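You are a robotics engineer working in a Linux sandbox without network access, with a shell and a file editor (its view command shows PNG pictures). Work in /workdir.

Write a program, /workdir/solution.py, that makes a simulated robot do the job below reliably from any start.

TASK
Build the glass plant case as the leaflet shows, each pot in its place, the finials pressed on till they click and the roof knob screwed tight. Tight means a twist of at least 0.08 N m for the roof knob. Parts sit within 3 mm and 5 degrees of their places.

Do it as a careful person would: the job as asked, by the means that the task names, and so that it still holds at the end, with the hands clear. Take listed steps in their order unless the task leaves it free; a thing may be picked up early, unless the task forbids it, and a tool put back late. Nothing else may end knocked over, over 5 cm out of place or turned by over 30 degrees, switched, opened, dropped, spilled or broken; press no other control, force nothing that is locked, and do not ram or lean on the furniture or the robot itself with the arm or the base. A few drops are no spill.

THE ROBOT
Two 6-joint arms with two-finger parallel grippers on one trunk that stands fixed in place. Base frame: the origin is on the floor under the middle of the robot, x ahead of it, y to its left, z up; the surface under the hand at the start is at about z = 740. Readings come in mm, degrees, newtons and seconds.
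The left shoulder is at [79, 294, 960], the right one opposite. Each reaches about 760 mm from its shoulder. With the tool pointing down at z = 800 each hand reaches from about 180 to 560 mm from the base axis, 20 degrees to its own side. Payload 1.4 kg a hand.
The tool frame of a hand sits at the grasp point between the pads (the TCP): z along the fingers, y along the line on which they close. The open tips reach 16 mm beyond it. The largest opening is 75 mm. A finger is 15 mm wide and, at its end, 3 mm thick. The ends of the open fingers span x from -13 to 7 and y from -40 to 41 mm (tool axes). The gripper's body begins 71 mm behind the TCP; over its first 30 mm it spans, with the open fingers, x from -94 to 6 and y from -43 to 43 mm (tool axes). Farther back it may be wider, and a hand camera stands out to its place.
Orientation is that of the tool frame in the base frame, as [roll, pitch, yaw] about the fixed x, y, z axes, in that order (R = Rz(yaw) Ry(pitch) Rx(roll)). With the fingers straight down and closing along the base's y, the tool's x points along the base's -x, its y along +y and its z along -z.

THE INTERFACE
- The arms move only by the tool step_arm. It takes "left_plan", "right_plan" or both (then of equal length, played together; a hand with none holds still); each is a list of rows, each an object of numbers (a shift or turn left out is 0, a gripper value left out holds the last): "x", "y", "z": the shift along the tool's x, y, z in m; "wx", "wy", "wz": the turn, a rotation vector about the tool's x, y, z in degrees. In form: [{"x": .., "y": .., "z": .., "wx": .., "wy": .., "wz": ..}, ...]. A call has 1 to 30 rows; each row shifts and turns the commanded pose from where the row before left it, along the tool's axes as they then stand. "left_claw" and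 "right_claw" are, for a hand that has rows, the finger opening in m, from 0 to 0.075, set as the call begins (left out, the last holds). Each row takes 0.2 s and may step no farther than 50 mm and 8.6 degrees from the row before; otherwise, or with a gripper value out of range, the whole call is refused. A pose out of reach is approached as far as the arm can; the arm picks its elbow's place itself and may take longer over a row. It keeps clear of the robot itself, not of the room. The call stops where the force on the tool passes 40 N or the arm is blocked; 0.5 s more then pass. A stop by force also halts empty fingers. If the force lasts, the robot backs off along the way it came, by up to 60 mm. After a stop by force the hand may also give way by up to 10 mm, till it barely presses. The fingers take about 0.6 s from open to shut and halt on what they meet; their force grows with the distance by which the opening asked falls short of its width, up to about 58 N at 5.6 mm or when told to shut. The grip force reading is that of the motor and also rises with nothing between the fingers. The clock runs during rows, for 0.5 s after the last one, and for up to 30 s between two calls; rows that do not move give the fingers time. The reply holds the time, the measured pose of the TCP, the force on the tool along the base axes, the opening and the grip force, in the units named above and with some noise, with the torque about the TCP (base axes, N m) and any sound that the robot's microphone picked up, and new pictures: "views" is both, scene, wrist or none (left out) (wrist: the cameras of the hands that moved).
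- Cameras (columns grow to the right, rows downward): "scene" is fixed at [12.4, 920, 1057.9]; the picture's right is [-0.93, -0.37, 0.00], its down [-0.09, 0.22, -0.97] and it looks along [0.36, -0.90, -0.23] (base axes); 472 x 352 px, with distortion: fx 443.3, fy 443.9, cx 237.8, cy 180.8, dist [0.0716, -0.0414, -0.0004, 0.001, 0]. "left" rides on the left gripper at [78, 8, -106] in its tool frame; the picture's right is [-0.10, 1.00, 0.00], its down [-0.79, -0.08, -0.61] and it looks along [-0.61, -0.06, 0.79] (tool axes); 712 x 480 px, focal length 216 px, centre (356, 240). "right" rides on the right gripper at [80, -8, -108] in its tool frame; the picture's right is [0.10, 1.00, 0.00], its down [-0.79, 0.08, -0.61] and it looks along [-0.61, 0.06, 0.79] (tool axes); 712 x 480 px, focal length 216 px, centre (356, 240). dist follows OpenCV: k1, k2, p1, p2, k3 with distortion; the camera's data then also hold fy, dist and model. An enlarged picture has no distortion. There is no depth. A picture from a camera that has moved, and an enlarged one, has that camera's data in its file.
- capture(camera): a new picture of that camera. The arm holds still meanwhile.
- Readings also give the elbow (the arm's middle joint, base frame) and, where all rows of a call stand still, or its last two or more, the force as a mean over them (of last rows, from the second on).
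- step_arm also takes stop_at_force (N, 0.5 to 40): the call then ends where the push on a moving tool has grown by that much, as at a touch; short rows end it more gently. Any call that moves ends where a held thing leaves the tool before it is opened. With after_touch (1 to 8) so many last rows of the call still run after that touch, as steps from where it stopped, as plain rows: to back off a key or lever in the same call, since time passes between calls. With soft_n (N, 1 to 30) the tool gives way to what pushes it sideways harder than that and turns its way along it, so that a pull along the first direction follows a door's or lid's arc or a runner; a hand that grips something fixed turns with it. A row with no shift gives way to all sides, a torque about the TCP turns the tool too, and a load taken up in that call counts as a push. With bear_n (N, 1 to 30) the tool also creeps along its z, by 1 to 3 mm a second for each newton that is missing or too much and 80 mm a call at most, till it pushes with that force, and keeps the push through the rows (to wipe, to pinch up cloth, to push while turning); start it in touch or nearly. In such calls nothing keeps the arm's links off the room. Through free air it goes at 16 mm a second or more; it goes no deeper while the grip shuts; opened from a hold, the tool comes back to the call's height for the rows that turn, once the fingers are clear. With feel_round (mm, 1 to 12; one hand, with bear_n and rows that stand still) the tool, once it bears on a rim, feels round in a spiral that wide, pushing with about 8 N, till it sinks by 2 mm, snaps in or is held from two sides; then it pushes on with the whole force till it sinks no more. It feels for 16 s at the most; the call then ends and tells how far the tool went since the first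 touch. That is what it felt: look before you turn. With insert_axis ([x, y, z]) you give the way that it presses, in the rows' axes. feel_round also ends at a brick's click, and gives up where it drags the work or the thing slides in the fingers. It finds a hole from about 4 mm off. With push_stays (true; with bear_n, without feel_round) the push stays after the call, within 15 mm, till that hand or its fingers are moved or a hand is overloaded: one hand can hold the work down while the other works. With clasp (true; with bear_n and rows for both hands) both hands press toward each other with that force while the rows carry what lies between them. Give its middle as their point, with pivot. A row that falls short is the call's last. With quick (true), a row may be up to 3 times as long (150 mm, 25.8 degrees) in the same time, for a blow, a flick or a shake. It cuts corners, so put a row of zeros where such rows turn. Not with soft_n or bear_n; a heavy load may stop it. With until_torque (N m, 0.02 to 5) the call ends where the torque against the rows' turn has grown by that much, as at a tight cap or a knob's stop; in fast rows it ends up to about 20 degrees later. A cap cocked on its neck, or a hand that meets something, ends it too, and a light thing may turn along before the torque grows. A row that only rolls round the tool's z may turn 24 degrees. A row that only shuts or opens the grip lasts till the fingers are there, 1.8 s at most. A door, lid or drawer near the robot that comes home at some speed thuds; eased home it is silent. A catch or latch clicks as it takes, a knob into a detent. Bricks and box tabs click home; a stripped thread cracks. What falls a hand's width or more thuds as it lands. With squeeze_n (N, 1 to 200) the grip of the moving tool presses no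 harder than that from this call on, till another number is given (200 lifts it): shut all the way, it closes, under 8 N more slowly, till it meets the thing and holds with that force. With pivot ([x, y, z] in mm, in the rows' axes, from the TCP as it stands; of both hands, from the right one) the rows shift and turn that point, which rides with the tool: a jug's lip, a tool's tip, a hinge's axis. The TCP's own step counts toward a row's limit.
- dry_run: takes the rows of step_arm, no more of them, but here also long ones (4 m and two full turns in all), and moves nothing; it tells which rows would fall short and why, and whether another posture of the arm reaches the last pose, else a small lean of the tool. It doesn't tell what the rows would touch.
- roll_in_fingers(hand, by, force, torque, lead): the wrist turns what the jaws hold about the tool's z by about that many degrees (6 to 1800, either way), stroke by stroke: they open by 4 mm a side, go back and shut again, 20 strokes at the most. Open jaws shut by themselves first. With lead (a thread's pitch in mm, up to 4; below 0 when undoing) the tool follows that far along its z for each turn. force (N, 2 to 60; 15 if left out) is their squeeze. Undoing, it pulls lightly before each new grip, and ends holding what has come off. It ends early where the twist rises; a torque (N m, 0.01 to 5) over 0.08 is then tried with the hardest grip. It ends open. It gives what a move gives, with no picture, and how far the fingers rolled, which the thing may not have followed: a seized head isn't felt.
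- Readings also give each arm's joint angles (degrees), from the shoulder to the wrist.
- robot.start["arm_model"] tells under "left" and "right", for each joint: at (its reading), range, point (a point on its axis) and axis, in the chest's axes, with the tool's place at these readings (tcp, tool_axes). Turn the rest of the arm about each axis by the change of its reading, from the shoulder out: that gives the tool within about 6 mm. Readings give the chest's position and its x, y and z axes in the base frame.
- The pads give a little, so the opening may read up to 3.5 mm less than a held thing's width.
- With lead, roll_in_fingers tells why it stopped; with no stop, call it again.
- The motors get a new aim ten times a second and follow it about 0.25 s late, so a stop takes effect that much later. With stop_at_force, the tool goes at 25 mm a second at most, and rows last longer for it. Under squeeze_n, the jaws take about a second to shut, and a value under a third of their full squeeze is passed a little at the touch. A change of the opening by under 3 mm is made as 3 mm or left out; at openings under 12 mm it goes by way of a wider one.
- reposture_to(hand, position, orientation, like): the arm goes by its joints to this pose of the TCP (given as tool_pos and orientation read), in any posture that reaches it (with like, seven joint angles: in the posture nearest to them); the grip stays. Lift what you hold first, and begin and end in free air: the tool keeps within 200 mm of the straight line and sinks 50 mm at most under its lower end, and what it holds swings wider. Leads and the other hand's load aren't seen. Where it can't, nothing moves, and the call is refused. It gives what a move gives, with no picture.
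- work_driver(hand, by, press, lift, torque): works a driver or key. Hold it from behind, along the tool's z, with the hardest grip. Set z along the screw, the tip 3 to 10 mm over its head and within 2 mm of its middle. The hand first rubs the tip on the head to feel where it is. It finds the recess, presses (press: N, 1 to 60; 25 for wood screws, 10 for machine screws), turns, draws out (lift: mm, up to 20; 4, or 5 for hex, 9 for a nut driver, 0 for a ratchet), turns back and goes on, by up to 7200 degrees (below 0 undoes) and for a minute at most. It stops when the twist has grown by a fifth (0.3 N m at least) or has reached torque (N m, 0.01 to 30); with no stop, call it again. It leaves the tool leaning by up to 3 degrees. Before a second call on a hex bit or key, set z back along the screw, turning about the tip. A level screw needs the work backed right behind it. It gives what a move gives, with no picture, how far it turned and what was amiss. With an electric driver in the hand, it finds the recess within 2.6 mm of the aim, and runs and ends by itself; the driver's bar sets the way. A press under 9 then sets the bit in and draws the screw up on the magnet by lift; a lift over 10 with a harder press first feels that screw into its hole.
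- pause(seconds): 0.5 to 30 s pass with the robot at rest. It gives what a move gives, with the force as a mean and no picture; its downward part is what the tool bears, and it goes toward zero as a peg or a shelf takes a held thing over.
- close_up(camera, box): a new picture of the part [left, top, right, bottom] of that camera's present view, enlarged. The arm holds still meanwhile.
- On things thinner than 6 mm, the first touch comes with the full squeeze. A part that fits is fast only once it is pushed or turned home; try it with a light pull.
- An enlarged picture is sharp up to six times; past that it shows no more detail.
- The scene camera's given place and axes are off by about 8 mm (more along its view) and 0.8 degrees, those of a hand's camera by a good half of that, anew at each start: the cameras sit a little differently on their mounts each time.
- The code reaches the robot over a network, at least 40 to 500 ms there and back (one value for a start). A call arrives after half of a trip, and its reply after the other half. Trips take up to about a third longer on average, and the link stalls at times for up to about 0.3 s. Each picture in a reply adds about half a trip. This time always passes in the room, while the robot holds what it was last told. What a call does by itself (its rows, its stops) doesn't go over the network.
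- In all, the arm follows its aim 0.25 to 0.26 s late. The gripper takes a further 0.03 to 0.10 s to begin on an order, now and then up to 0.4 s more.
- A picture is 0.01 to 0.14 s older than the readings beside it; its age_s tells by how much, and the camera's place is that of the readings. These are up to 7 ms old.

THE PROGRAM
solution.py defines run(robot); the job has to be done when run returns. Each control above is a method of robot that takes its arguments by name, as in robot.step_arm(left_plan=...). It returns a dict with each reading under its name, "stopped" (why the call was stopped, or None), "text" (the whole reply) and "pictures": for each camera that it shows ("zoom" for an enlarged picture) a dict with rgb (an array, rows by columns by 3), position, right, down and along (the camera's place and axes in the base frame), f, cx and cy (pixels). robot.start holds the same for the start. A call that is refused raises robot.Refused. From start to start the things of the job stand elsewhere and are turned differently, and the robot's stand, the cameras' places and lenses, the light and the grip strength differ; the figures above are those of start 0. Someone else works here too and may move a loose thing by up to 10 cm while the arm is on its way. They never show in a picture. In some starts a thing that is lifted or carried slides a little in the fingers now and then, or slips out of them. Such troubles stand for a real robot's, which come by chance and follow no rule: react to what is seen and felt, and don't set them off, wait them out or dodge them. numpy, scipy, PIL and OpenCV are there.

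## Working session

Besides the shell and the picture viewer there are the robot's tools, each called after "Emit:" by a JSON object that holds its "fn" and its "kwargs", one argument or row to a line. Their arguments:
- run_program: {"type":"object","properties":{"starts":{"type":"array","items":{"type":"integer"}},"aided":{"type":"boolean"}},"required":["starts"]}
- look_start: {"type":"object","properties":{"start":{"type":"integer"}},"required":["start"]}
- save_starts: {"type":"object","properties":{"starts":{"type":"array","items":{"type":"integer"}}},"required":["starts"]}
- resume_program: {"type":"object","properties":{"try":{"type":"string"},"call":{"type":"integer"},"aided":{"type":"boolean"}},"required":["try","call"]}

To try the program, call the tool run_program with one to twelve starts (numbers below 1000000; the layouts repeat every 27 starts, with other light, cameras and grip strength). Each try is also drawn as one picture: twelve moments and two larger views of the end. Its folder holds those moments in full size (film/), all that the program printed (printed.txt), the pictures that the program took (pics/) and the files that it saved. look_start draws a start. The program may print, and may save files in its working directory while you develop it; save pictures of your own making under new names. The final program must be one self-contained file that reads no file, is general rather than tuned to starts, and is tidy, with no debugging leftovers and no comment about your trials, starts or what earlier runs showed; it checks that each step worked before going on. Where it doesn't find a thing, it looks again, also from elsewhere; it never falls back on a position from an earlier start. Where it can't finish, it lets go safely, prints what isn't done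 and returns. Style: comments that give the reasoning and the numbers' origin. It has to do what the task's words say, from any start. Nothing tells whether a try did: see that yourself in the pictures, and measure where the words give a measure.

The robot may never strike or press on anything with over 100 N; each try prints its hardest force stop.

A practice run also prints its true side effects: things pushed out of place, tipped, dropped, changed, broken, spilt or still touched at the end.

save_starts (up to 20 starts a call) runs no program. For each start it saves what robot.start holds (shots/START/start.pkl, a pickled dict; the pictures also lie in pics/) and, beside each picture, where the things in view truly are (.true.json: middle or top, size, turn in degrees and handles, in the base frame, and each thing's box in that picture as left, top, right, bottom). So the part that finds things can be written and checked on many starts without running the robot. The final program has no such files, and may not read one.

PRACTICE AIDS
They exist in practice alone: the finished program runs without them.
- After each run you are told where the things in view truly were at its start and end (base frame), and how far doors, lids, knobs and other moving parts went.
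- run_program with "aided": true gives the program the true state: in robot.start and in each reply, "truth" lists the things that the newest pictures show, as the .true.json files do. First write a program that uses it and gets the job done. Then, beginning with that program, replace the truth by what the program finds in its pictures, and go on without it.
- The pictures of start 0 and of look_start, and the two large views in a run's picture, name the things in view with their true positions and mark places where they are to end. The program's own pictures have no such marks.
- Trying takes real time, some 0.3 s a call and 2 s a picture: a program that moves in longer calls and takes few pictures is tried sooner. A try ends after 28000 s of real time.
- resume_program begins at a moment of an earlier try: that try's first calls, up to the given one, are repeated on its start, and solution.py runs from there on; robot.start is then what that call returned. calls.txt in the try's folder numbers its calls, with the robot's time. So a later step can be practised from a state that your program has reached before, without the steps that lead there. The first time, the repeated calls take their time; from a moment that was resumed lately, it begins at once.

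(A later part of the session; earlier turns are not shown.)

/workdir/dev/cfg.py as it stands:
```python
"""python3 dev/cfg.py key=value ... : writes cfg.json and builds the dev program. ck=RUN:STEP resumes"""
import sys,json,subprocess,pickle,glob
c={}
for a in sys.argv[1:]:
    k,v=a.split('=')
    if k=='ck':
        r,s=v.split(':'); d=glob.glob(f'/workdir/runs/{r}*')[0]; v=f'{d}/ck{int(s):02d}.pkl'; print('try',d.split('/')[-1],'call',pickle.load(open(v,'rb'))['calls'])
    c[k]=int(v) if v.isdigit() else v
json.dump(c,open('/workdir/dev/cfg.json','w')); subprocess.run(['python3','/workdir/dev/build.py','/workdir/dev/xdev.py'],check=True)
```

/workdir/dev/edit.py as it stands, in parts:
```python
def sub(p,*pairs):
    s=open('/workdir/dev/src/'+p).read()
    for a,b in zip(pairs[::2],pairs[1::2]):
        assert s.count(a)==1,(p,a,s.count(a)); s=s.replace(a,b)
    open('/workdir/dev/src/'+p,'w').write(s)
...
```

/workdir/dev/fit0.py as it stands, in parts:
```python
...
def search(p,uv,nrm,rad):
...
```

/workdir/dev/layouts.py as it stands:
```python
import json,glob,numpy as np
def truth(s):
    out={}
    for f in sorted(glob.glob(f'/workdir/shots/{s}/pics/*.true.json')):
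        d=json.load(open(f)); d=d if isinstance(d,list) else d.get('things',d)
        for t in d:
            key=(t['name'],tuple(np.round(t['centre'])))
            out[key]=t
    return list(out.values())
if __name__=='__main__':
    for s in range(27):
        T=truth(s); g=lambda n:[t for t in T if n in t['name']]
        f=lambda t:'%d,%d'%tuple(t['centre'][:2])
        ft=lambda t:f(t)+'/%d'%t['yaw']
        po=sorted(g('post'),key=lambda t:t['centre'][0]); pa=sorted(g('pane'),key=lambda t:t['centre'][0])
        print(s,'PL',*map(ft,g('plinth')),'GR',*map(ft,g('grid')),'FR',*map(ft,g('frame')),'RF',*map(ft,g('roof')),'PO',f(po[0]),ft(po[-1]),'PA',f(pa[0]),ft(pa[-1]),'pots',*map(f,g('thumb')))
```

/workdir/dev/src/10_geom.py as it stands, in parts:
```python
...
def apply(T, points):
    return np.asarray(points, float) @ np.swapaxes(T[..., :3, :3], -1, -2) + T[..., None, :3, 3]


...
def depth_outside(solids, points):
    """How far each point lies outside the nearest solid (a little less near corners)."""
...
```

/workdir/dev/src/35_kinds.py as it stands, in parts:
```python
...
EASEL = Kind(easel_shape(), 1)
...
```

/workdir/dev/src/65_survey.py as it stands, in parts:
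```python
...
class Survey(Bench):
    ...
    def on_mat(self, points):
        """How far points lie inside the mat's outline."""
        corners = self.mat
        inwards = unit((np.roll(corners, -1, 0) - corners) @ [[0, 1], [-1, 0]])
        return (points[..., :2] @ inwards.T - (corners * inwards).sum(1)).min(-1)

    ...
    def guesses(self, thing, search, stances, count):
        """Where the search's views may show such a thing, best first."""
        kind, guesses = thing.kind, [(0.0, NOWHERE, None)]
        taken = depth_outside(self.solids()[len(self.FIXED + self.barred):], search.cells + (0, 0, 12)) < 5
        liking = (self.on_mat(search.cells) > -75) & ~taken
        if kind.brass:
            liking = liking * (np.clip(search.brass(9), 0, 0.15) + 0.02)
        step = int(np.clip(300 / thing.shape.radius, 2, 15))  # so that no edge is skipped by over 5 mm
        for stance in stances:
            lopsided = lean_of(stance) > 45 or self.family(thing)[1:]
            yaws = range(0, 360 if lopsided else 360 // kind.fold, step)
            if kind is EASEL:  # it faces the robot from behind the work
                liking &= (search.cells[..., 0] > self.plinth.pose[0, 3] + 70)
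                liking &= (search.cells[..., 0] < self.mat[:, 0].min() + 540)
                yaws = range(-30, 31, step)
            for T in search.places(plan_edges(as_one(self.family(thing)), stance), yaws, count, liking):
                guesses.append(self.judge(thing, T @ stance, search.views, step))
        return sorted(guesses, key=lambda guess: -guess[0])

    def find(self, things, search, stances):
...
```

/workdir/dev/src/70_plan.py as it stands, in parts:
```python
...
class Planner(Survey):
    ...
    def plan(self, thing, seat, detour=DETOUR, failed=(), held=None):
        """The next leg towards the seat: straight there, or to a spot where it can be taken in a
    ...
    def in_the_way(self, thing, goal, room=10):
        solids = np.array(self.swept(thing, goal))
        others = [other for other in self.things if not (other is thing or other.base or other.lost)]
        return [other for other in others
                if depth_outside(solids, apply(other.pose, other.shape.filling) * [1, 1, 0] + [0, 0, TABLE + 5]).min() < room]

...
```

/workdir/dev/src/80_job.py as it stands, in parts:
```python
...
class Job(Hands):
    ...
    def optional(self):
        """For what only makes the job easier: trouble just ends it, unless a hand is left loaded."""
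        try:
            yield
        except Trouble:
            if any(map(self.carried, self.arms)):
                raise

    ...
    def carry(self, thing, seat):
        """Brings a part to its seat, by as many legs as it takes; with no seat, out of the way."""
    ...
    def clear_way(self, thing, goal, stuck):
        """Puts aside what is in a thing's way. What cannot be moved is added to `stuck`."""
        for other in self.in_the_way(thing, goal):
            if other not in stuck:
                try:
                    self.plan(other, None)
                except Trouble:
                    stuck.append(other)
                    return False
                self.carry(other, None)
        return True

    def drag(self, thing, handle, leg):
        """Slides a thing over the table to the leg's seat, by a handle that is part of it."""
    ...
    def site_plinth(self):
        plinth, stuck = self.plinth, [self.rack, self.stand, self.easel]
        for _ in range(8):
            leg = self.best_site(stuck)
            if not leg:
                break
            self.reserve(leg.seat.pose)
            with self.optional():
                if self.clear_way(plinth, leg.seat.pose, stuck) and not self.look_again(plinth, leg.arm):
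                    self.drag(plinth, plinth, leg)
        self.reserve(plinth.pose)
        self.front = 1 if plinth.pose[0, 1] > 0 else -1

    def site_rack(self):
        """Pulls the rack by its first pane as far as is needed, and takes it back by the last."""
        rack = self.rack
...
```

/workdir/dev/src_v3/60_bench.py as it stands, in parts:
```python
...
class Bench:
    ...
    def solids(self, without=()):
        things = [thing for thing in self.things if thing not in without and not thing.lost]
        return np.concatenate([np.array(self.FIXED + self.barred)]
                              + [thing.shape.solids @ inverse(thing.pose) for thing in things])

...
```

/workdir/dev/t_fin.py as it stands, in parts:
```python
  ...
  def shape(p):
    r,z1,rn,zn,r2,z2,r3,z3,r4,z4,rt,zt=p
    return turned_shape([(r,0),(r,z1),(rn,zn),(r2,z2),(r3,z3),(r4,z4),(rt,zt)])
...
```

```bash
cd /workdir; cat dev/mock.py; cat dev/allmock.sh; cat dev/tr.sh; cat dev/edit.py; ls dev; cat dev/src/42_search.py
```

```text
"""planner dry run: ideal robot, perfect sight.  python3 mock.py [v] [bad=0.05] starts..."""
from lib import *
import lib,traceback
from layouts import truth
V='v' in sys.argv; OPT=dict(a.split('=') for a in sys.argv[1:] if '=' in a); BAD=float(OPT.get('bad',0)); SEED=int(OPT.get('seed',0))
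rng=np.random.default_rng(SEED); NOTES=[]; JOB=[None]; STEP=['']
def note(*a):
    s=' '.join(map(str,a))
    if 'no hand can' not in s and 'made up' not in s and 'lost its' not in s and 'look_for' not in s: NOTES.append(STEP[0]+':'+s)
    if V: print('   ##',s,flush=True)
def log(*a):
    if V: print(*a,flush=True)
class Robot:
    class Refused(Exception): pass
    def __init__(s,start):
        s.start=start; s.r={k:v for k,v in start.items() if k!='pictures'}; s.cmd={}; s.clock=0; s.pics=0; s.calls=0; s.rolled=0
        for h in('left','right'):
            T=shift(*start[h+'_tool_pos']); T[:3,:3]=Rotation.from_euler('xyz',start[h+'_orientation'],degrees=True).as_matrix(); s.cmd[h]=T
    def step_arm(s,**k):
        job=JOB[0]; h='left' if 'left_plan' in k else 'right'; arm=job.arms[h=='right']; rows=k[h+'_plan']; assert 1<=len(rows)<=30
        poses=[s.cmd[h]]; s.r['text']=''; s.r['stopped']=None
        for r in rows:
            v=np.array([r[x] for x in('x','y','z','wx','wy','wz')])*([1e3]*3+[1]*3)
            if norm(v[:3])>50 or norm(v[3:])>8.6: raise s.Refused('row %s'%v)
            poses.append(poses[-1]@from_vector(v))
        s.cmd[h]=poses[-1]; s.clock+=.2*len(rows)+.8; s.calls+=1
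        q=arm.kin.joints_for(np.array(poses)); T=arm.model.true_pose(q[-1]); tcp=T[:3,3]
        near=min((t for t in job.things if not t.lost and len(t.kind.grips)),key=lambda t:depth_outside(t.shape.solids@inverse(t.pose),apply(T,[(0,0,8),(0,0,12)])).min())
        if h+'_claw' in k:
            w=1000*k[h+'_claw']; s.clock+=.4
            if w<1 and depth_outside(near.shape.solids@inverse(near.pose),apply(T,[(0,0,8),(0,0,12)])).min()<3: w=near.kind.width-.5
            s.r[h+'_width']=w
        held=job.carried(arm)
        if held and BAD and rng.random()<BAD/4: s.r[h+'_width']=0.; log('  SLIP')
        if 'until_torque' in k: s.rolled+=gap(poses[0],poses[-1])[1]
        s.r[h+'_ft_torque']=[0,0,.5*(s.rolled>2100)]
        if arm.kin.slack(q).min()<-9: note('joint limit',h,round(arm.kin.slack(q).min()))
        fam=job.family(job.dragged)+[near] if job.dragging else []
        room=job.clearance(arm,q,s.r[h+'_width'],job.solids([held]+(fam if job.dragging else [near]))).min()
        if room<-4: note('room',h,round(room),culprit(job,arm,q,s.r[h+'_width'],[held]+(fam if job.dragging else [near]))[1],tcp.round())
        s.r[h+'_tool_pos']=list(s.cmd[h][:3,3]); s.r[h+'_orientation']=list(Rotation.from_matrix(s.cmd[h][:3,:3]).as_euler('xyz',degrees=True))
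        return dict(s.r)
    def close_up(s,camera,box):
        s.pics+=1; l,t,r,b=box; z=712/(r-l); assert 0<=l+1e-6 and r<=712.001 and 0<=t+1e-6 and b<=480.001,box
        return dict(pictures=dict(zoom=dict(f=216*z,cx=(356-l)*z,cy=(240-t)*z,size=(712,round((b-t)*z)))))
class GeoView(View):
    def __init__(s,p,pose,blockers=()):
        s.f=p['f']; s.centre=np.array([p['cx'],p['cy']])-.5; s.size=np.array(p['size']); s.pose,s.eye=pose,pose[:3,3]; s.blockers=np.reshape(blockers,(-1,PLANES,4))
lib.View=GeoView
def fit(shape,guess,doubt,views,rough=True):
    n=sum(len(visible_edges(shape,guess,v)) for v in views)
    return Fit(guess,.9,int(.8*n))
lib.fit_pose=fit; lib.outline_colours=lambda *a:[np.array([BRASS])]*2
class NoSearch:
    def __init__(s,*a): pass
lib.Search=NoSearch
_tr=Trouble.__init__
def _t(s,*a): note('TROUBLE',*a); _tr(s,*a)
Trouble.__init__=_t
class Mock(Job):
    dragging=False; legs=0
    def survey(s): pass
    def route(s,*a): s.lastgo=a; return super().route(*a)
    def judge(s,t,guess,views,spun):
        if s.moved.get(t) is not None: guess=s.moved[t]; s.moved[t]=None; return .9,guess,None
        m,T,c=super().judge(t,guess,views,spun)
        return m,(T if not BAD or t.base else shift(*rng.normal(0,1.2,2))@T),c
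    def guesses(s,*a): return [(0.,NOWHERE,None)]
    def see(s,things,*a,**k):
        if rng.random()<BAD: raise Trouble('(made up) not seen')
        t=things[0].base if things[0].base in(s.stand,s.rack) else things[0]
        if not t.base and t is not s.plinth and rng.random()<BAD and t not in s.moved:
            for _ in range(30):
                a=rng.uniform(0,6.3); d=rng.uniform(30,100); c=shift(*t.middle); T=shift(d*np.cos(a),d*np.sin(a))@c@turn(Z_AXIS,rng.uniform(-15,15))@inverse(c)@t.pose
                m=place_of(T,t.shape.middle); far=lambda m:min(norm(m[:2]-a.kin.base) for a in s.arms)
                if set(s.in_the_way(Thing('',t.kind,T),T,8))<={t} and s.on_mat(apply(T,t.shape.filling)).min()>-10 and far(m)<max(far(t.middle),600) and s.clearance(s.leg.arm if s.leg else s.arms[0],(s.leg.arm if s.leg else s.arms[0]).q,50,np.concatenate([o.shape.solids@inverse(T@inverse(t.pose)@o.pose) for o in s.family(t)])).min()>10:
                    s.moved[t]=T; log('  MOVED',t.name,t.middle.round(),m.round()); raise Trouble('(made up) moved')
        return super().see(things,*a,**k)
    def look_for(s,things,near,*a,**k):
        t=things[0]; s.look_at(np.array([*near[:2],750]),130); note('look_for',t.name)
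        if t.kind in s.holes or not len(t.kind.grips) or t is s.plinth: return False
        t.put(flat_pose(*near[:2],740,0)); spots=s.spots(t); t.put(min(spots,key=lambda p:norm(p.pose[:2,3]-near[:2])).pose); return True
    def lower(s,arm,thing,goal,seat):
        arm.slide(raised(goal,seat.entry+4)@inverse(thing.local)); arm.slide(goal@inverse(thing.local)); arm.robot.clock+=4+seat.entry/7; return 0.
    def plan(s,thing,seat,*a,**k):
        s.last=(thing,seat); return super().plan(thing,seat,*a,**k)
    def press_on(s,thing,leg):
        s.grasp(thing,leg); leg.arm.held_width=0; leg.arm.robot.clock+=8; leg.arm.clicked=True; s.let_go(leg.arm,thing)
    def drag(s,thing,handle,leg):
        log(' drag',thing.name,thing.pose[:2,3].round(),'->',leg.seat.pose[:2,3].round(),round(float(yaw_of(leg.seat.pose)))); s.dragging=True; s.drags.append(thing.name[:4])
        s.dragged=thing
        for o in s.in_the_way(thing,leg.seat.pose,2):
            if not(thing is s.frame and o.kind.shape.radius<45): note('drag hits',o.name)
        if BAD: d=gap(thing.pose,leg.seat.pose)[0]; leg.seat=Seat(between(thing.pose,leg.seat.pose,max(1-rng.uniform(0,20 if thing is s.plinth else 13)/d,0))@turn(Z_AXIS,rng.normal(0,2)))
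        try: super().drag(thing,handle,leg)
        finally: s.dragging=False
    def take(s,t,l):
        A=t.pose@l.grip; B=l.seat.pose@l.spin@l.grip; s.taken.append(t.name.split()[-1][:3]+'~'*int(t.kind.askew[l.choice[2]]))
        log(' leg',t.name,l.arm.hand,'from',A[:3,3].round(),'lean %.0f'%(180-lean_of(A)),'to',B[:3,3].round(),'lean %.0f'%(180-lean_of(B)),l.seat.base.name if l.seat.base else 'table')
        super().take(t,l)
    def let_go(s,arm,thing):
        if thing.kind is FINIAL and not thing.base and s.leg and thing.kind.askew[s.leg.choice[2]]:
            y=arm.pose[:3,1]; d=unit(np.array([-y[1],y[0],0])); a=thing.pose[:3,2]; d=d*np.sign(d@a); m=thing.middle
            T=flat_pose(0,0,0,bearing(d))@FINIAL.stances[0]; thing.lay(shift(*(m-place_of(T,thing.shape.middle)))@T)
        super().let_go(arm,thing)
def world(n):
    start=pickle.load(open(f'/workdir/shots/{n}/start.pkl','rb')); job=JOB[0]=Mock(Robot(start)); job.taken=[]; job.drags=[]; job.moved={}
    if n==15:
        j=load_ck('018',1); w=dict(mat=j.mat,things=[(t.name,t.local) for t in j.things],errors=[a.model.errors for a in j.arms])
    elif os.path.exists(f'worlds/{n}.pkl'): w=pickle.load(open(f'worlds/{n}.pkl','rb'))
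    else: w=None
    r=np.random.default_rng(n+100*SEED)
    if w:
        job.mat=w['mat']
        for t,(name,l) in zip(job.things,w['things']): t.name,t.local=name,l
        for a,e in zip(job.arms,w['errors']): a.model.errors=e; a.resync()
    else:
        T=truth(n); g=lambda n:sorted([t for t in T if n in t['name']],key=lambda t:t['centre'][0]); P=lambda t,d=0:flat_pose(*t['centre'][:2],740,t['yaw']+d)
        job.plinth.put(P(g('plinth')[0])); job.grid.put(P(g('grid')[0])); job.frame.put(P(g('frame')[0])); job.roof.put(P(g('roof')[0]))
        for p,t in zip(job.pots,g('thumb')): p.put(P(t)); p.name=t['name'].split()[0]+' pot'
        for h,k in((job.rack,'pane'),(job.stand,'post')):
            c=np.array([t['centre'][:2] for t in g(k)]); h.put(flat_pose(*c.mean(0),740,bearing(c[-1]-c[0])-90*(k=='pane')))
        c=np.array([t['centre'][:2] for t in T]); x0=c[:,0].min()-25; ym=(c[:,1].min()+c[:,1].max())/2
        job.mat=np.array([(x0,ym-470),(836,ym-470),(836,ym+470),(x0,ym+470)])
        for _ in range(200):
            job.easel.put(flat_pose(x0+r.uniform(410,480),ym+r.uniform(-70,70),740,0))
            if not job.in_the_way(job.easel,job.easel.pose,3): break
    for t in [job.knob]+job.finials:
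        if not w or SEED or (n,t) in((13,job.finials[3]),(14,job.finials[3])):
            t.put(NOWHERE); lo,hi=job.mat.min(0),job.mat.max(0); ym=(lo[1]+hi[1])/2
            for _ in range(999):
                t.put(flat_pose(lo[0]+r.uniform(5,480),ym+(r.uniform(-200,200) if t is job.knob else r.uniform(-510,-130)),740,r.uniform(0,360))@t.kind.stances[0])
                if not job.in_the_way(t,t.pose,15): break
    across=np.concatenate([job.mat[:,1]]+[apply(t.pose,t.shape.hull)[:,1]+d for t in job.things if not t.lost for d in(20,-20)])
    job.barred=[box(0,2000,across.max()+25,2000,0,TABLE+70),box(0,2000,across.min()-25,-2000,0,TABLE+70)]
    return job
def culprit(job,arm,q,w,without):
    named=[('fix%d'%i,[b]) for i,b in enumerate(job.FIXED+job.barred)]+[(t.name,t.shape.solids@inverse(t.pose)) for t in job.things if t not in without and not t.lost]
    return min((job.clearance(arm,q,w,np.array(b)).min(),n) for n,b in named)
def why(job,thing,pose,rise):
    k=thing.kind; spins=k.spins if lean_of(pose)<45 else k.spins[:1]; out=[]
    for arm in job.arms:
        for g,grip in enumerate(k.grips):
            for sp in spins:
                T=pose@sp@grip; q=arm.joints_for(np.array([T,T@shift(z=-k.back),raised(T,rise)])); sl=arm.kin.slack(q).min()
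                out.append((sl,arm,g,q,T))
    ok=[o for o in out if o[0]>1.5]
    if not ok: return 'no reach (best slack %.0f)'%max(o[0] for o in out)
    rooms=[job.clearance(a,q,k.openings[g],job.solids([thing])).min() for _,a,g,q,_ in ok]
    return '%d in reach, %d free; '%(len(ok),sum(r>-1 for r in rooms))+' '.join('%s g%d sl%.0f:%.0f %s'%(ok[i][1].hand[0],ok[i][2],ok[i][0],*culprit(job,ok[i][1],ok[i][3],k.openings[ok[i][2]],[thing])) for i in np.argsort(rooms)[::-1][:3])
def state(job):
    ref=lambda b:None if b is None else ('arm',job.arms.index(b)) if b in job.arms else ('thing',job.things.index(b))
    return dict(things=[(t.name,t.local,ref(t.base)) for t in job.things],arms=[(a.model.errors,a.aim,a.q,a.width,a.parked) for a in job.arms],
        attrs={k:v for k,v in vars(job).items() if k in('mat','barred','kept_clear','coming','front','rack_home')},start=job.arms[0].robot.start,go=(job.arms.index(job.lastgo[0]),*job.lastgo[1:]))
def play(n):
    global rng; rng=np.random.default_rng(n+100*SEED)
    NOTES.clear(); job=world(n); rack=job.rack.pose; t0=time.process_time(); res='OK'
    plan_picture(job,f'/tmp/plan{n}.png')
    try:
        for i,(name,step) in enumerate(job.steps()):
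            if i>=int(OPT.get('until',99)): break
            STEP[0]=str(i); log('STEP',i,name,'%.0f'%job.arms[0].robot.clock); step()
        else: job.stand_down()
    except Trouble as e:
        res='FAIL %d %s'%(i,e)
        if 'no free way' in res:
            arm,goal,w=job.lastgo; held=job.carried(arm); load=apply(held.local,held.shape.hull) if held else None
            res+=' | holds %s at %s -> %s slack %.0f rooms %s %s %s'%(held and held.name,arm.pose[:3,3].round(),arm.model.true_pose(goal)[:3,3].round(),arm.kin.slack(goal),job.clearance(arm,[arm.q,goal],w,job.solids([held]),load).round(),culprit(job,arm,arm.q,w,[held]),culprit(job,arm,goal,w,[held]))
        if 'no hand can carry' in res:
            t,seat=job.last; res+=' @%s HERE %s'%(t.middle[:2].round(),why(job,t,t.pose,LIFT))+(' THERE '+why(job,t,seat.pose,seat.entry+12) if seat else '')
    except Exception: res='CRASH %d '%i+traceback.format_exc()[-900:]
    if res!='OK': pickle.dump(state(job),open(f'/tmp/fail{n}.pkl','wb'))
    plan_picture(job,f'/tmp/end{n}.png'); R=job.arms[0].robot; import collections
    print(n,res,'| sim %.0f pics %d cpu %.0f'%(R.clock,R.pics,time.process_time()-t0),'site',job.plinth.pose[:2,3].round(),round(float(yaw_of(job.plinth.pose))),'rack %.0f'%gap(rack,job.rack.pose)[0],'drags',*job.drags,'|',*['%s%d'%kv for kv in collections.Counter(job.taken).items()],flush=True)
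    if NOTES and not V: print('     ',' ; '.join(NOTES)[:int(OPT.get('cut',420))],flush=True)
    return job
if __name__=='__main__':
    for n in [int(a) for a in sys.argv[1:] if a.isdigit()]: play(n)
#!/bin/bash
# allmock.sh [options]: all 27 layouts on both CPUs
cd /workdir/dev
python3 mock.py "$@" $(seq 0 2 26) > /tmp/ma.txt 2>&1 &
python3 mock.py "$@" $(seq 1 2 25) > /tmp/mb.txt 2>&1; wait; cat /tmp/ma.txt /tmp/mb.txt
#!/bin/bash
# tr.sh RUN [from-step] [to-step]: short trace
f=$(ls -d /workdir/runs/$1*)/trace.txt
awk -v a=${2:-0} -v b=${3:-99} '/ STEP /{s=$4} s>=a&&s<=b' $f | grep -v '   fit#' | awk '/judge/{if(j++>0)next} !/judge/{j=0} {print}' | grep -v '  look ' | cut -c1-${W:-150} | sed 's/  */ /g'
def sub(p,*pairs):
    s=open('/workdir/dev/src/'+p).read()
    for a,b in zip(pairs[::2],pairs[1::2]):
        assert s.count(a)==1,(p,a,s.count(a)); s=s.replace(a,b)
    open('/workdir/dev/src/'+p,'w').write(s)
def between_marks(p,a,b,new):
    s=open('/workdir/dev/src/'+p).read(); i=s.index(a); j=s.index(b,i) if b else len(s)
    open('/workdir/dev/src/'+p,'w').write(s[:i]+new+s[j:])
allmock.sh
base.py
build.py
cal.pkl
calls.py
cfg.json
cfg.py
e1.py
e2.py
edit.py
err3.pkl
exp1.py
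exp2.py
exp3.py
fit0.py
layouts.py
lib.py
m_cal.py
m_cal2.py
m_finger.py
m_parts.py
m_plat.py
m_plinth.py
m_small.py
meas.py
mkworlds.py
mock.py
mont.py
ortho.py
parts0.py
shapefit.py
showlog.py
src
src_v1
src_v2
src_v3
t_a.py
t_cal.py
t_cal2.py
t_det.py
t_det2.py
t_fin.py
t_first.py
t_fit.py
t_fit2.py
t_fp.py
t_fp2.py
t_kin.py
t_kp.py
t_pot.py
t_rack.py
t_rake.py
t_route.py
t_self.py
t_site.py
t_sur.py
t_w.py
tr.sh
worlds
x1.py
x2.py
x3.py
x_err.py
xcommon.py
xdev.py


def plan_edges(shape, stance):
    """Sparse edges for the coarse search: what shows from above, at a few heights only."""
    edges = moved_edges(stance, shape.edges_from(place_of(inverse(stance), (0, 0, 600))))
    edges[:, 2] = 6 * np.round(edges[:, 2] / 6)
    return thinned(edges[np.isin(edges[:, 2], thinned(np.sort(edges[:, 2]), 9))], 70)


def outline_colours(shape, T, view):
    """The colours just inside and just outside the outline of a turned shape."""
    eye = place_of(inverse(T), view.eye)
    edges = shape.turned.outline(eye)
    inwards = unit(np.cross(edges[:, 3:], edges[:, :3] - eye))
    inwards *= np.sign((inwards * (shape.middle - edges[:, :3])).sum(1, keepdims=True))
    return [view.colours(apply(T, edges[:, :3] + depth * inwards))[1] for depth in (2.0, -3.0)]


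class Search:
    """Maps of a part of the table, made from some views, in which things are looked for."""

    CELL = 4.0

    def __init__(self, views, slack=5.0, middle=(470, 40), half=(370, 680)):
        self.views, self.slack = views, slack
        steps = [np.arange(m - h, m + h, self.CELL) for m, h in zip(middle, half)]
        self.cells = np.stack(np.meshgrid(*steps, [TABLE], indexing="ij"), -1)[:, :, 0]
        self.size = self.cells.shape[:2]
        self.levels, self.edge_maps = {}, {}

    def level(self, z):
        """For each view, the cells that it shows at this height, and where it shows them."""
        if z not in self.levels:
            self.levels[z] = []
            for view in self.views:
                cells = self.cells.reshape(-1, 3) + (0, 0, z)
                shown = np.flatnonzero(view.shows(cells))
                points = apply(inverse(view.pose), cells[shown]).astype(np.float32)
                allowed = np.maximum(self.slack * view.f / norm(points, axis=1), 1.8)
                self.levels[z].append((view, shown, points, view.pixels(points), allowed))
        return self.levels[z]

    def edge_map(self, z, heading, slope):
        """For each cell, how near to it the views show an edge of this height and direction."""
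        total = np.full(np.prod(self.size), 0.02, np.float32)  # an unseen cell counts a little
        weight = np.full(len(total), 0.1, np.float32)
        for view, shown, points, pixels, allowed in self.level(z):
            along = (turn(Z_AXIS, heading) @ turn(Y_AXIS, -slope))[:3, 0] @ view.pose[:3, :3]
            across = along[:2] * points[:, 2:] - points[:, :2] * along[2]
            total[shown] += np.maximum(1 - (view.edge_distance(pixels, across) / allowed) ** 2, 0)
            weight[shown] += 1
        return (total / weight).reshape(self.size)

    def places(self, edges, yaws, count, liking=1.0):
        """The best few distinct poses on the table for a set of edges."""
        peaks, step = [], 180 / DIRECTIONS
        for yaw in yaws:
            score = np.zeros(self.size, np.float32)
            for x, y, z, *along in moved_edges(turn(Z_AXIS, yaw), edges):
                dx, dy, dz = np.multiply(along, -1 if along[2] < 0 else 1)
                slope = 30 * round(np.degrees(np.arcsin(min(dz, 1))) / 30)
                heading = step * round(np.degrees(np.arctan2(dy, dx)) / step)
                heading = 0 if slope == 90 else heading % (360 if slope else 180)
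                (i0, i1), (j0, j1) = ((max(k, 0), n + min(k, 0)) for k, n in
                                      zip((round(x / self.CELL), round(y / self.CELL)), self.size))
                key = (round(z), heading, slope)
                if key not in self.edge_maps:
                    self.edge_maps[key] = self.edge_map(*key)
                if i0 < i1 and j0 < j1:
                    rows, columns = (slice(n - b, n - a) for n, a, b in zip(self.size, (i0, j0), (i1, j1)))
                    score[rows, columns] += self.edge_maps[key][i0:i1, j0:j1]
            score *= liking
            score[score < cv2.dilate(score, np.ones((7, 7)))] = 0
            for index in np.argpartition(-score, count, axis=None)[:count]:
                peaks.append((score.flat[index], *self.cells.reshape(-1, 3)[index, :2], yaw))
        chosen = []
        for score, x, y, yaw in sorted(peaks, reverse=True):
            turns = [abs(wrapped(yaw - c)) for a, b, c in chosen if np.hypot(x - a, y - b) < 16]
            if score > 0 and len(chosen) < count and len(turns) < 3 and min(turns, default=90) > 20:
                chosen.append((x, y, yaw))
        return [flat_pose(x, y, TABLE, yaw) for x, y, yaw in chosen]

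    def colour_maps(self, z):
        """For each view, the colour of each cell at this height; NaN where it isn't shown."""
        maps = np.full((len(self.views), np.prod(self.size), 3), np.nan, np.float32)
        for colours, view in zip(maps, self.views):
            shown, found = view.colours(self.cells.reshape(-1, 3) + (0, 0, z))
            colours[shown] = found
        return maps.reshape(-1, *self.size, 3)

    def brass(self, z):
        """How much yellower than its surroundings each cell is at this height."""
        maps = self.colour_maps(z)
        yellow = np.minimum(maps[..., 0], 1.25 * maps[..., 1]) - maps[..., 2]
        mean = np.nansum(yellow, 0) / np.maximum(np.isfinite(yellow).sum(0), 1)
        mean = mean.astype(np.float32)
        # Opening with a square wider than a finial or the knob leaves only their surroundings.
        around = cv2.morphologyEx(mean, cv2.MORPH_OPEN, np.ones((11, 11)))
        return cv2.GaussianBlur(mean - around, (0, 0), 1.0)

    def mat(self):
        """The corners of the work mat, anticlockwise. Its colour is the commonest on the table."""
        maps = self.colour_maps(0)
        middle = (np.abs(self.cells[..., :2] - (480, 50)) < (170, 350)).all(-1)
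        plain = np.zeros(self.size, np.uint8)
        for colours in maps:
            if np.isfinite(colours[middle]).sum() > 6000:
                plain |= norm(colours - np.nanmedian(colours[middle], 0), axis=-1) < 0.03
        _, labels, stats, _ = cv2.connectedComponentsWithStats(cv2.erode(plain, np.ones((3, 3))))
        largest = 1 + stats[1:, cv2.CC_STAT_AREA].argmax()
        return cv2.convexHull(self.cells[labels == largest][:, :2].astype(np.float32))[:, 0].astype(float)
```

```bash
cd /workdir/dev; cat > /tmp/e.py <<'EOF'
from edit import *
sub('65_survey.py','''        taken = depth_outside(self.solids()[len(self.FIXED + self.barred):], search.cells + (0, 0, 12)) < 5
        liking = (self.on_mat(search.cells) > -75) & ~taken
''','''        others = self.solids()[len(self.FIXED + self.barred):]
        liking = (self.on_mat(search.cells) > -75) & (depth_outside(others, search.cells + (0, 0, 12)) > 5)
''','''        return sorted(guesses, key=lambda guess: -guess[0])
''','''        # The yellow pot passes for brass, but two things can't share a place.
        guesses = [guess for guess in guesses
                   if kind is EASEL or depth_outside(others, apply(guess[1], thing.shape.hull)).min() > -5]
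        return sorted(guesses, key=lambda guess: -guess[0])
''')
sub('80_job.py','''                try:
                    self.plan(other, None)
                except Trouble:
                    stuck.append(other)
                    return False
                self.carry(other, None)
        return True
''','''                with self.optional():
                    self.plan(other, None)
                    self.carry(other, None)
                if other in self.in_the_way(thing, goal, 5):
                    stuck.append(other)
                    return False
        return True
''')
EOF
PYTHONPATH=. python3 /tmp/e.py; cat mkworlds.py; grep -n "def depth_outside" -A22 src/10_geom.py
```

```text
"""surveyed worlds for the mock: from logged sweeps where there are some, else from the truth"""
from t_sur import *
def save(s,b):
    pickle.dump(dict(mat=b.mat,things=[(t.name,t.local) for t in b.things],errors=[a.model.errors for a in b.arms]),open(f'worlds/{s}.pkl','wb'))
for s in map(int,sys.argv[1:]):
    b=bench(s); V=views(RUNS[s]); S=Search(V); b.mat=S.mat()
    for things in ([b.rack],[b.stand],[b.easel],[b.frame],[b.roof],[b.grid],b.pots,[b.knob],b.finials):
        miss=list(things); k=things[0].kind
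        for i,(m,T,c) in enumerate(b.guesses(things[0],S,k.stances[:1],5+4*len(things)*(1+k.brass))):
            if any(norm(place_of(T,k.shape.middle)-x.middle)<14 for x in b.things): continue
            if not miss: break
            miss[0].colour=c; miss.pop(0).lay(T)
    b.name_pots(); save(s,b)
    print(s,b.mat.min(0),b.mat.max(0),'easel',b.easel.pose[:2,3].round(),'knob',b.knob.pose[:2,3].round(),'fin',*[f.middle[:2].round() for f in b.finials],flush=True)
148:def depth_outside(solids, points):
149-    """How far each point lies outside the nearest solid (a little less near corners)."""
150-    if len(solids) == 0:
151-        return np.full(points.shape[:-1], 1e3)
152-    flat = np.c_[points.reshape(-1, 3), np.ones(points.size // 3)].astype(np.float32)
153-    planes = np.swapaxes(solids, 0, 1).astype(np.float32)
154-    worst = planes[0] @ flat.T
155-    for plane in planes[1:]:
156-        np.maximum(worst, plane @ flat.T, out=worst)
157-    return worst.min(0).reshape(points.shape[:-1])
158-
159-
160-def hidden(solids, eye, points, grow):
161-    """Which points the solids, each grown by `grow`, hide from the eye."""
162-    out = np.zeros(len(points), bool)
163-    rays = (points - eye).T.astype(np.float32)
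164-    batch = max(1, 20000 // max(len(points), 1))
165-    for first in range(0, len(solids), batch):
166-        planes = solids[first:first + batch].astype(np.float32)
167-        at_eye = (planes[..., :3] @ eye.astype(np.float32) + planes[..., 3] - grow)[..., None]
168-        rate = planes[..., :3] @ rays
169-        crossing = -at_eye / np.where(np.abs(rate) < 1e-6, 1e-6, rate)
170-        enters = np.where(rate <= -1e-6, crossing, 0).max(1)
```

```bash
cd /workdir; python3 dev/cfg.py halt=12; cd dev; cp worlds/13.pkl /tmp/13old.pkl; nohup sh -c "python3 mkworlds.py 13 14; python3 mock.py bad=0.04 2 13 14" > /tmp/bg.txt 2>&1 &
```

```text
(no output)
```

Emit:
{"fn": "run_program", "kwargs": {
  "starts": [28]
}}

```text
start 28: the program ran to its end; ended at 1580 s after 1045 calls; force stops 0; side effects: case knob on the floor; picture: runs/034_start28/film.png
truly, at the start (base frame, mm): case plinth middle [476.0, 82.0, 752.0], turned -86.0 degrees; pot grid middle [374.0, 293.0, 758.0], turned 84.0 degrees; orange thumb pot middle [317.0, 131.0, 773.0], turned 7.0 degrees; blue thumb pot middle [462.0, 464.0, 773.0], turned 61.0 degrees; yellow thumb pot middle [280.0, 257.0, 773.0], turned 53.0 degrees; white thumb pot middle [355.0, 420.0, 773.0], turned -143.0 degrees; corner post middle [438.0, -280.0, 819.0], turned -113.0 degrees; corner post middle [480.0, -297.0, 819.0], turned -113.0 degrees; corner post middle [523.0, -315.0, 819.0], turned -113.0 degrees; corner post middle [565.0, -333.0, 819.0], turned -113.0 degrees; short pane middle [491.0, 303.0, 799.0], turned -73.0 degrees; short pane middle [525.0, 314.0, 799.0], turned -73.0 degrees; long pane middle [560.0, 324.0, 799.0], turned -73.0 degrees; long pane middle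 [594.0, 335.0, 799.0], turned -73.0 degrees; top frame middle [372.0, -128.0, 745.0], turned -90.0 degrees; glazed roof middle [569.0, -125.0, 775.0], turned 88.0 degrees
truly, at the end (base frame, mm): case plinth middle [355.0, 72.0, 752.0], turned -89.0 degrees; pot grid middle [356.0, 71.0, 764.0], turned 91.0 degrees; orange thumb pot middle [378.0, 107.0, 779.0], turned 163.0 degrees; blue thumb pot middle [378.0, 35.0, 779.0], turned -162.0 degrees; yellow thumb pot middle [334.0, 106.0, 779.0], turned 104.0 degrees; white thumb pot middle [334.0, 35.0, 779.0], turned -5.0 degrees; corner post middle [410.0, 152.0, 821.0], turned 1.0 degrees; corner post middle [299.0, 151.0, 821.0], turned 1.0 degrees; corner post middle [412.0, -8.0, 821.0], turned -89.0 degrees; corner post middle [301.0, -9.0, 821.0], turned 1.0 degrees; short pane middle [354.0, 152.0, 818.0], turned 0.0 degrees; short pane middle [357.0, -8.0, 818.0], turned 1.0 degrees; long pane middle [300.0, 71.0, 818.0], turned -89.0 degrees; top frame middle [356.0, 72.0, 879.0], turned -89.0 degrees; glazed roof middle [357.0, 73.0, 912.0], turned 91.0 degrees; finial middle [299.0, 151.0, 899.0], turned -109.0 degrees
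step 23 the knob call 1045 Traceback (most recent call last):
  File "solution.py", line 2522, in run
    step()
    ~~~~^^
  File "solution.py", line 2381, in fit_knob
    self.carry(self.knob, seat)
    ~~~~~~~~~~^^^^^^^^^^^^^^^^^
  File "solution.py", line 2253, in carry
    self.fetch(thing, seat, detour, failed)
    ~~~~~~~~~~^^^^^^^^^^^^^^^^^^^^^^^^^^^^^
  File "solution.py", line 2213, in fetch
    self.locate(thing)
    ~~~~~~~~~~~^^^^^^^
  File "solution.py", line 1962, in locate
    raise Trouble("the %s was not found" % thing.name)
<run_path>.Trouble: the knob was not found
```

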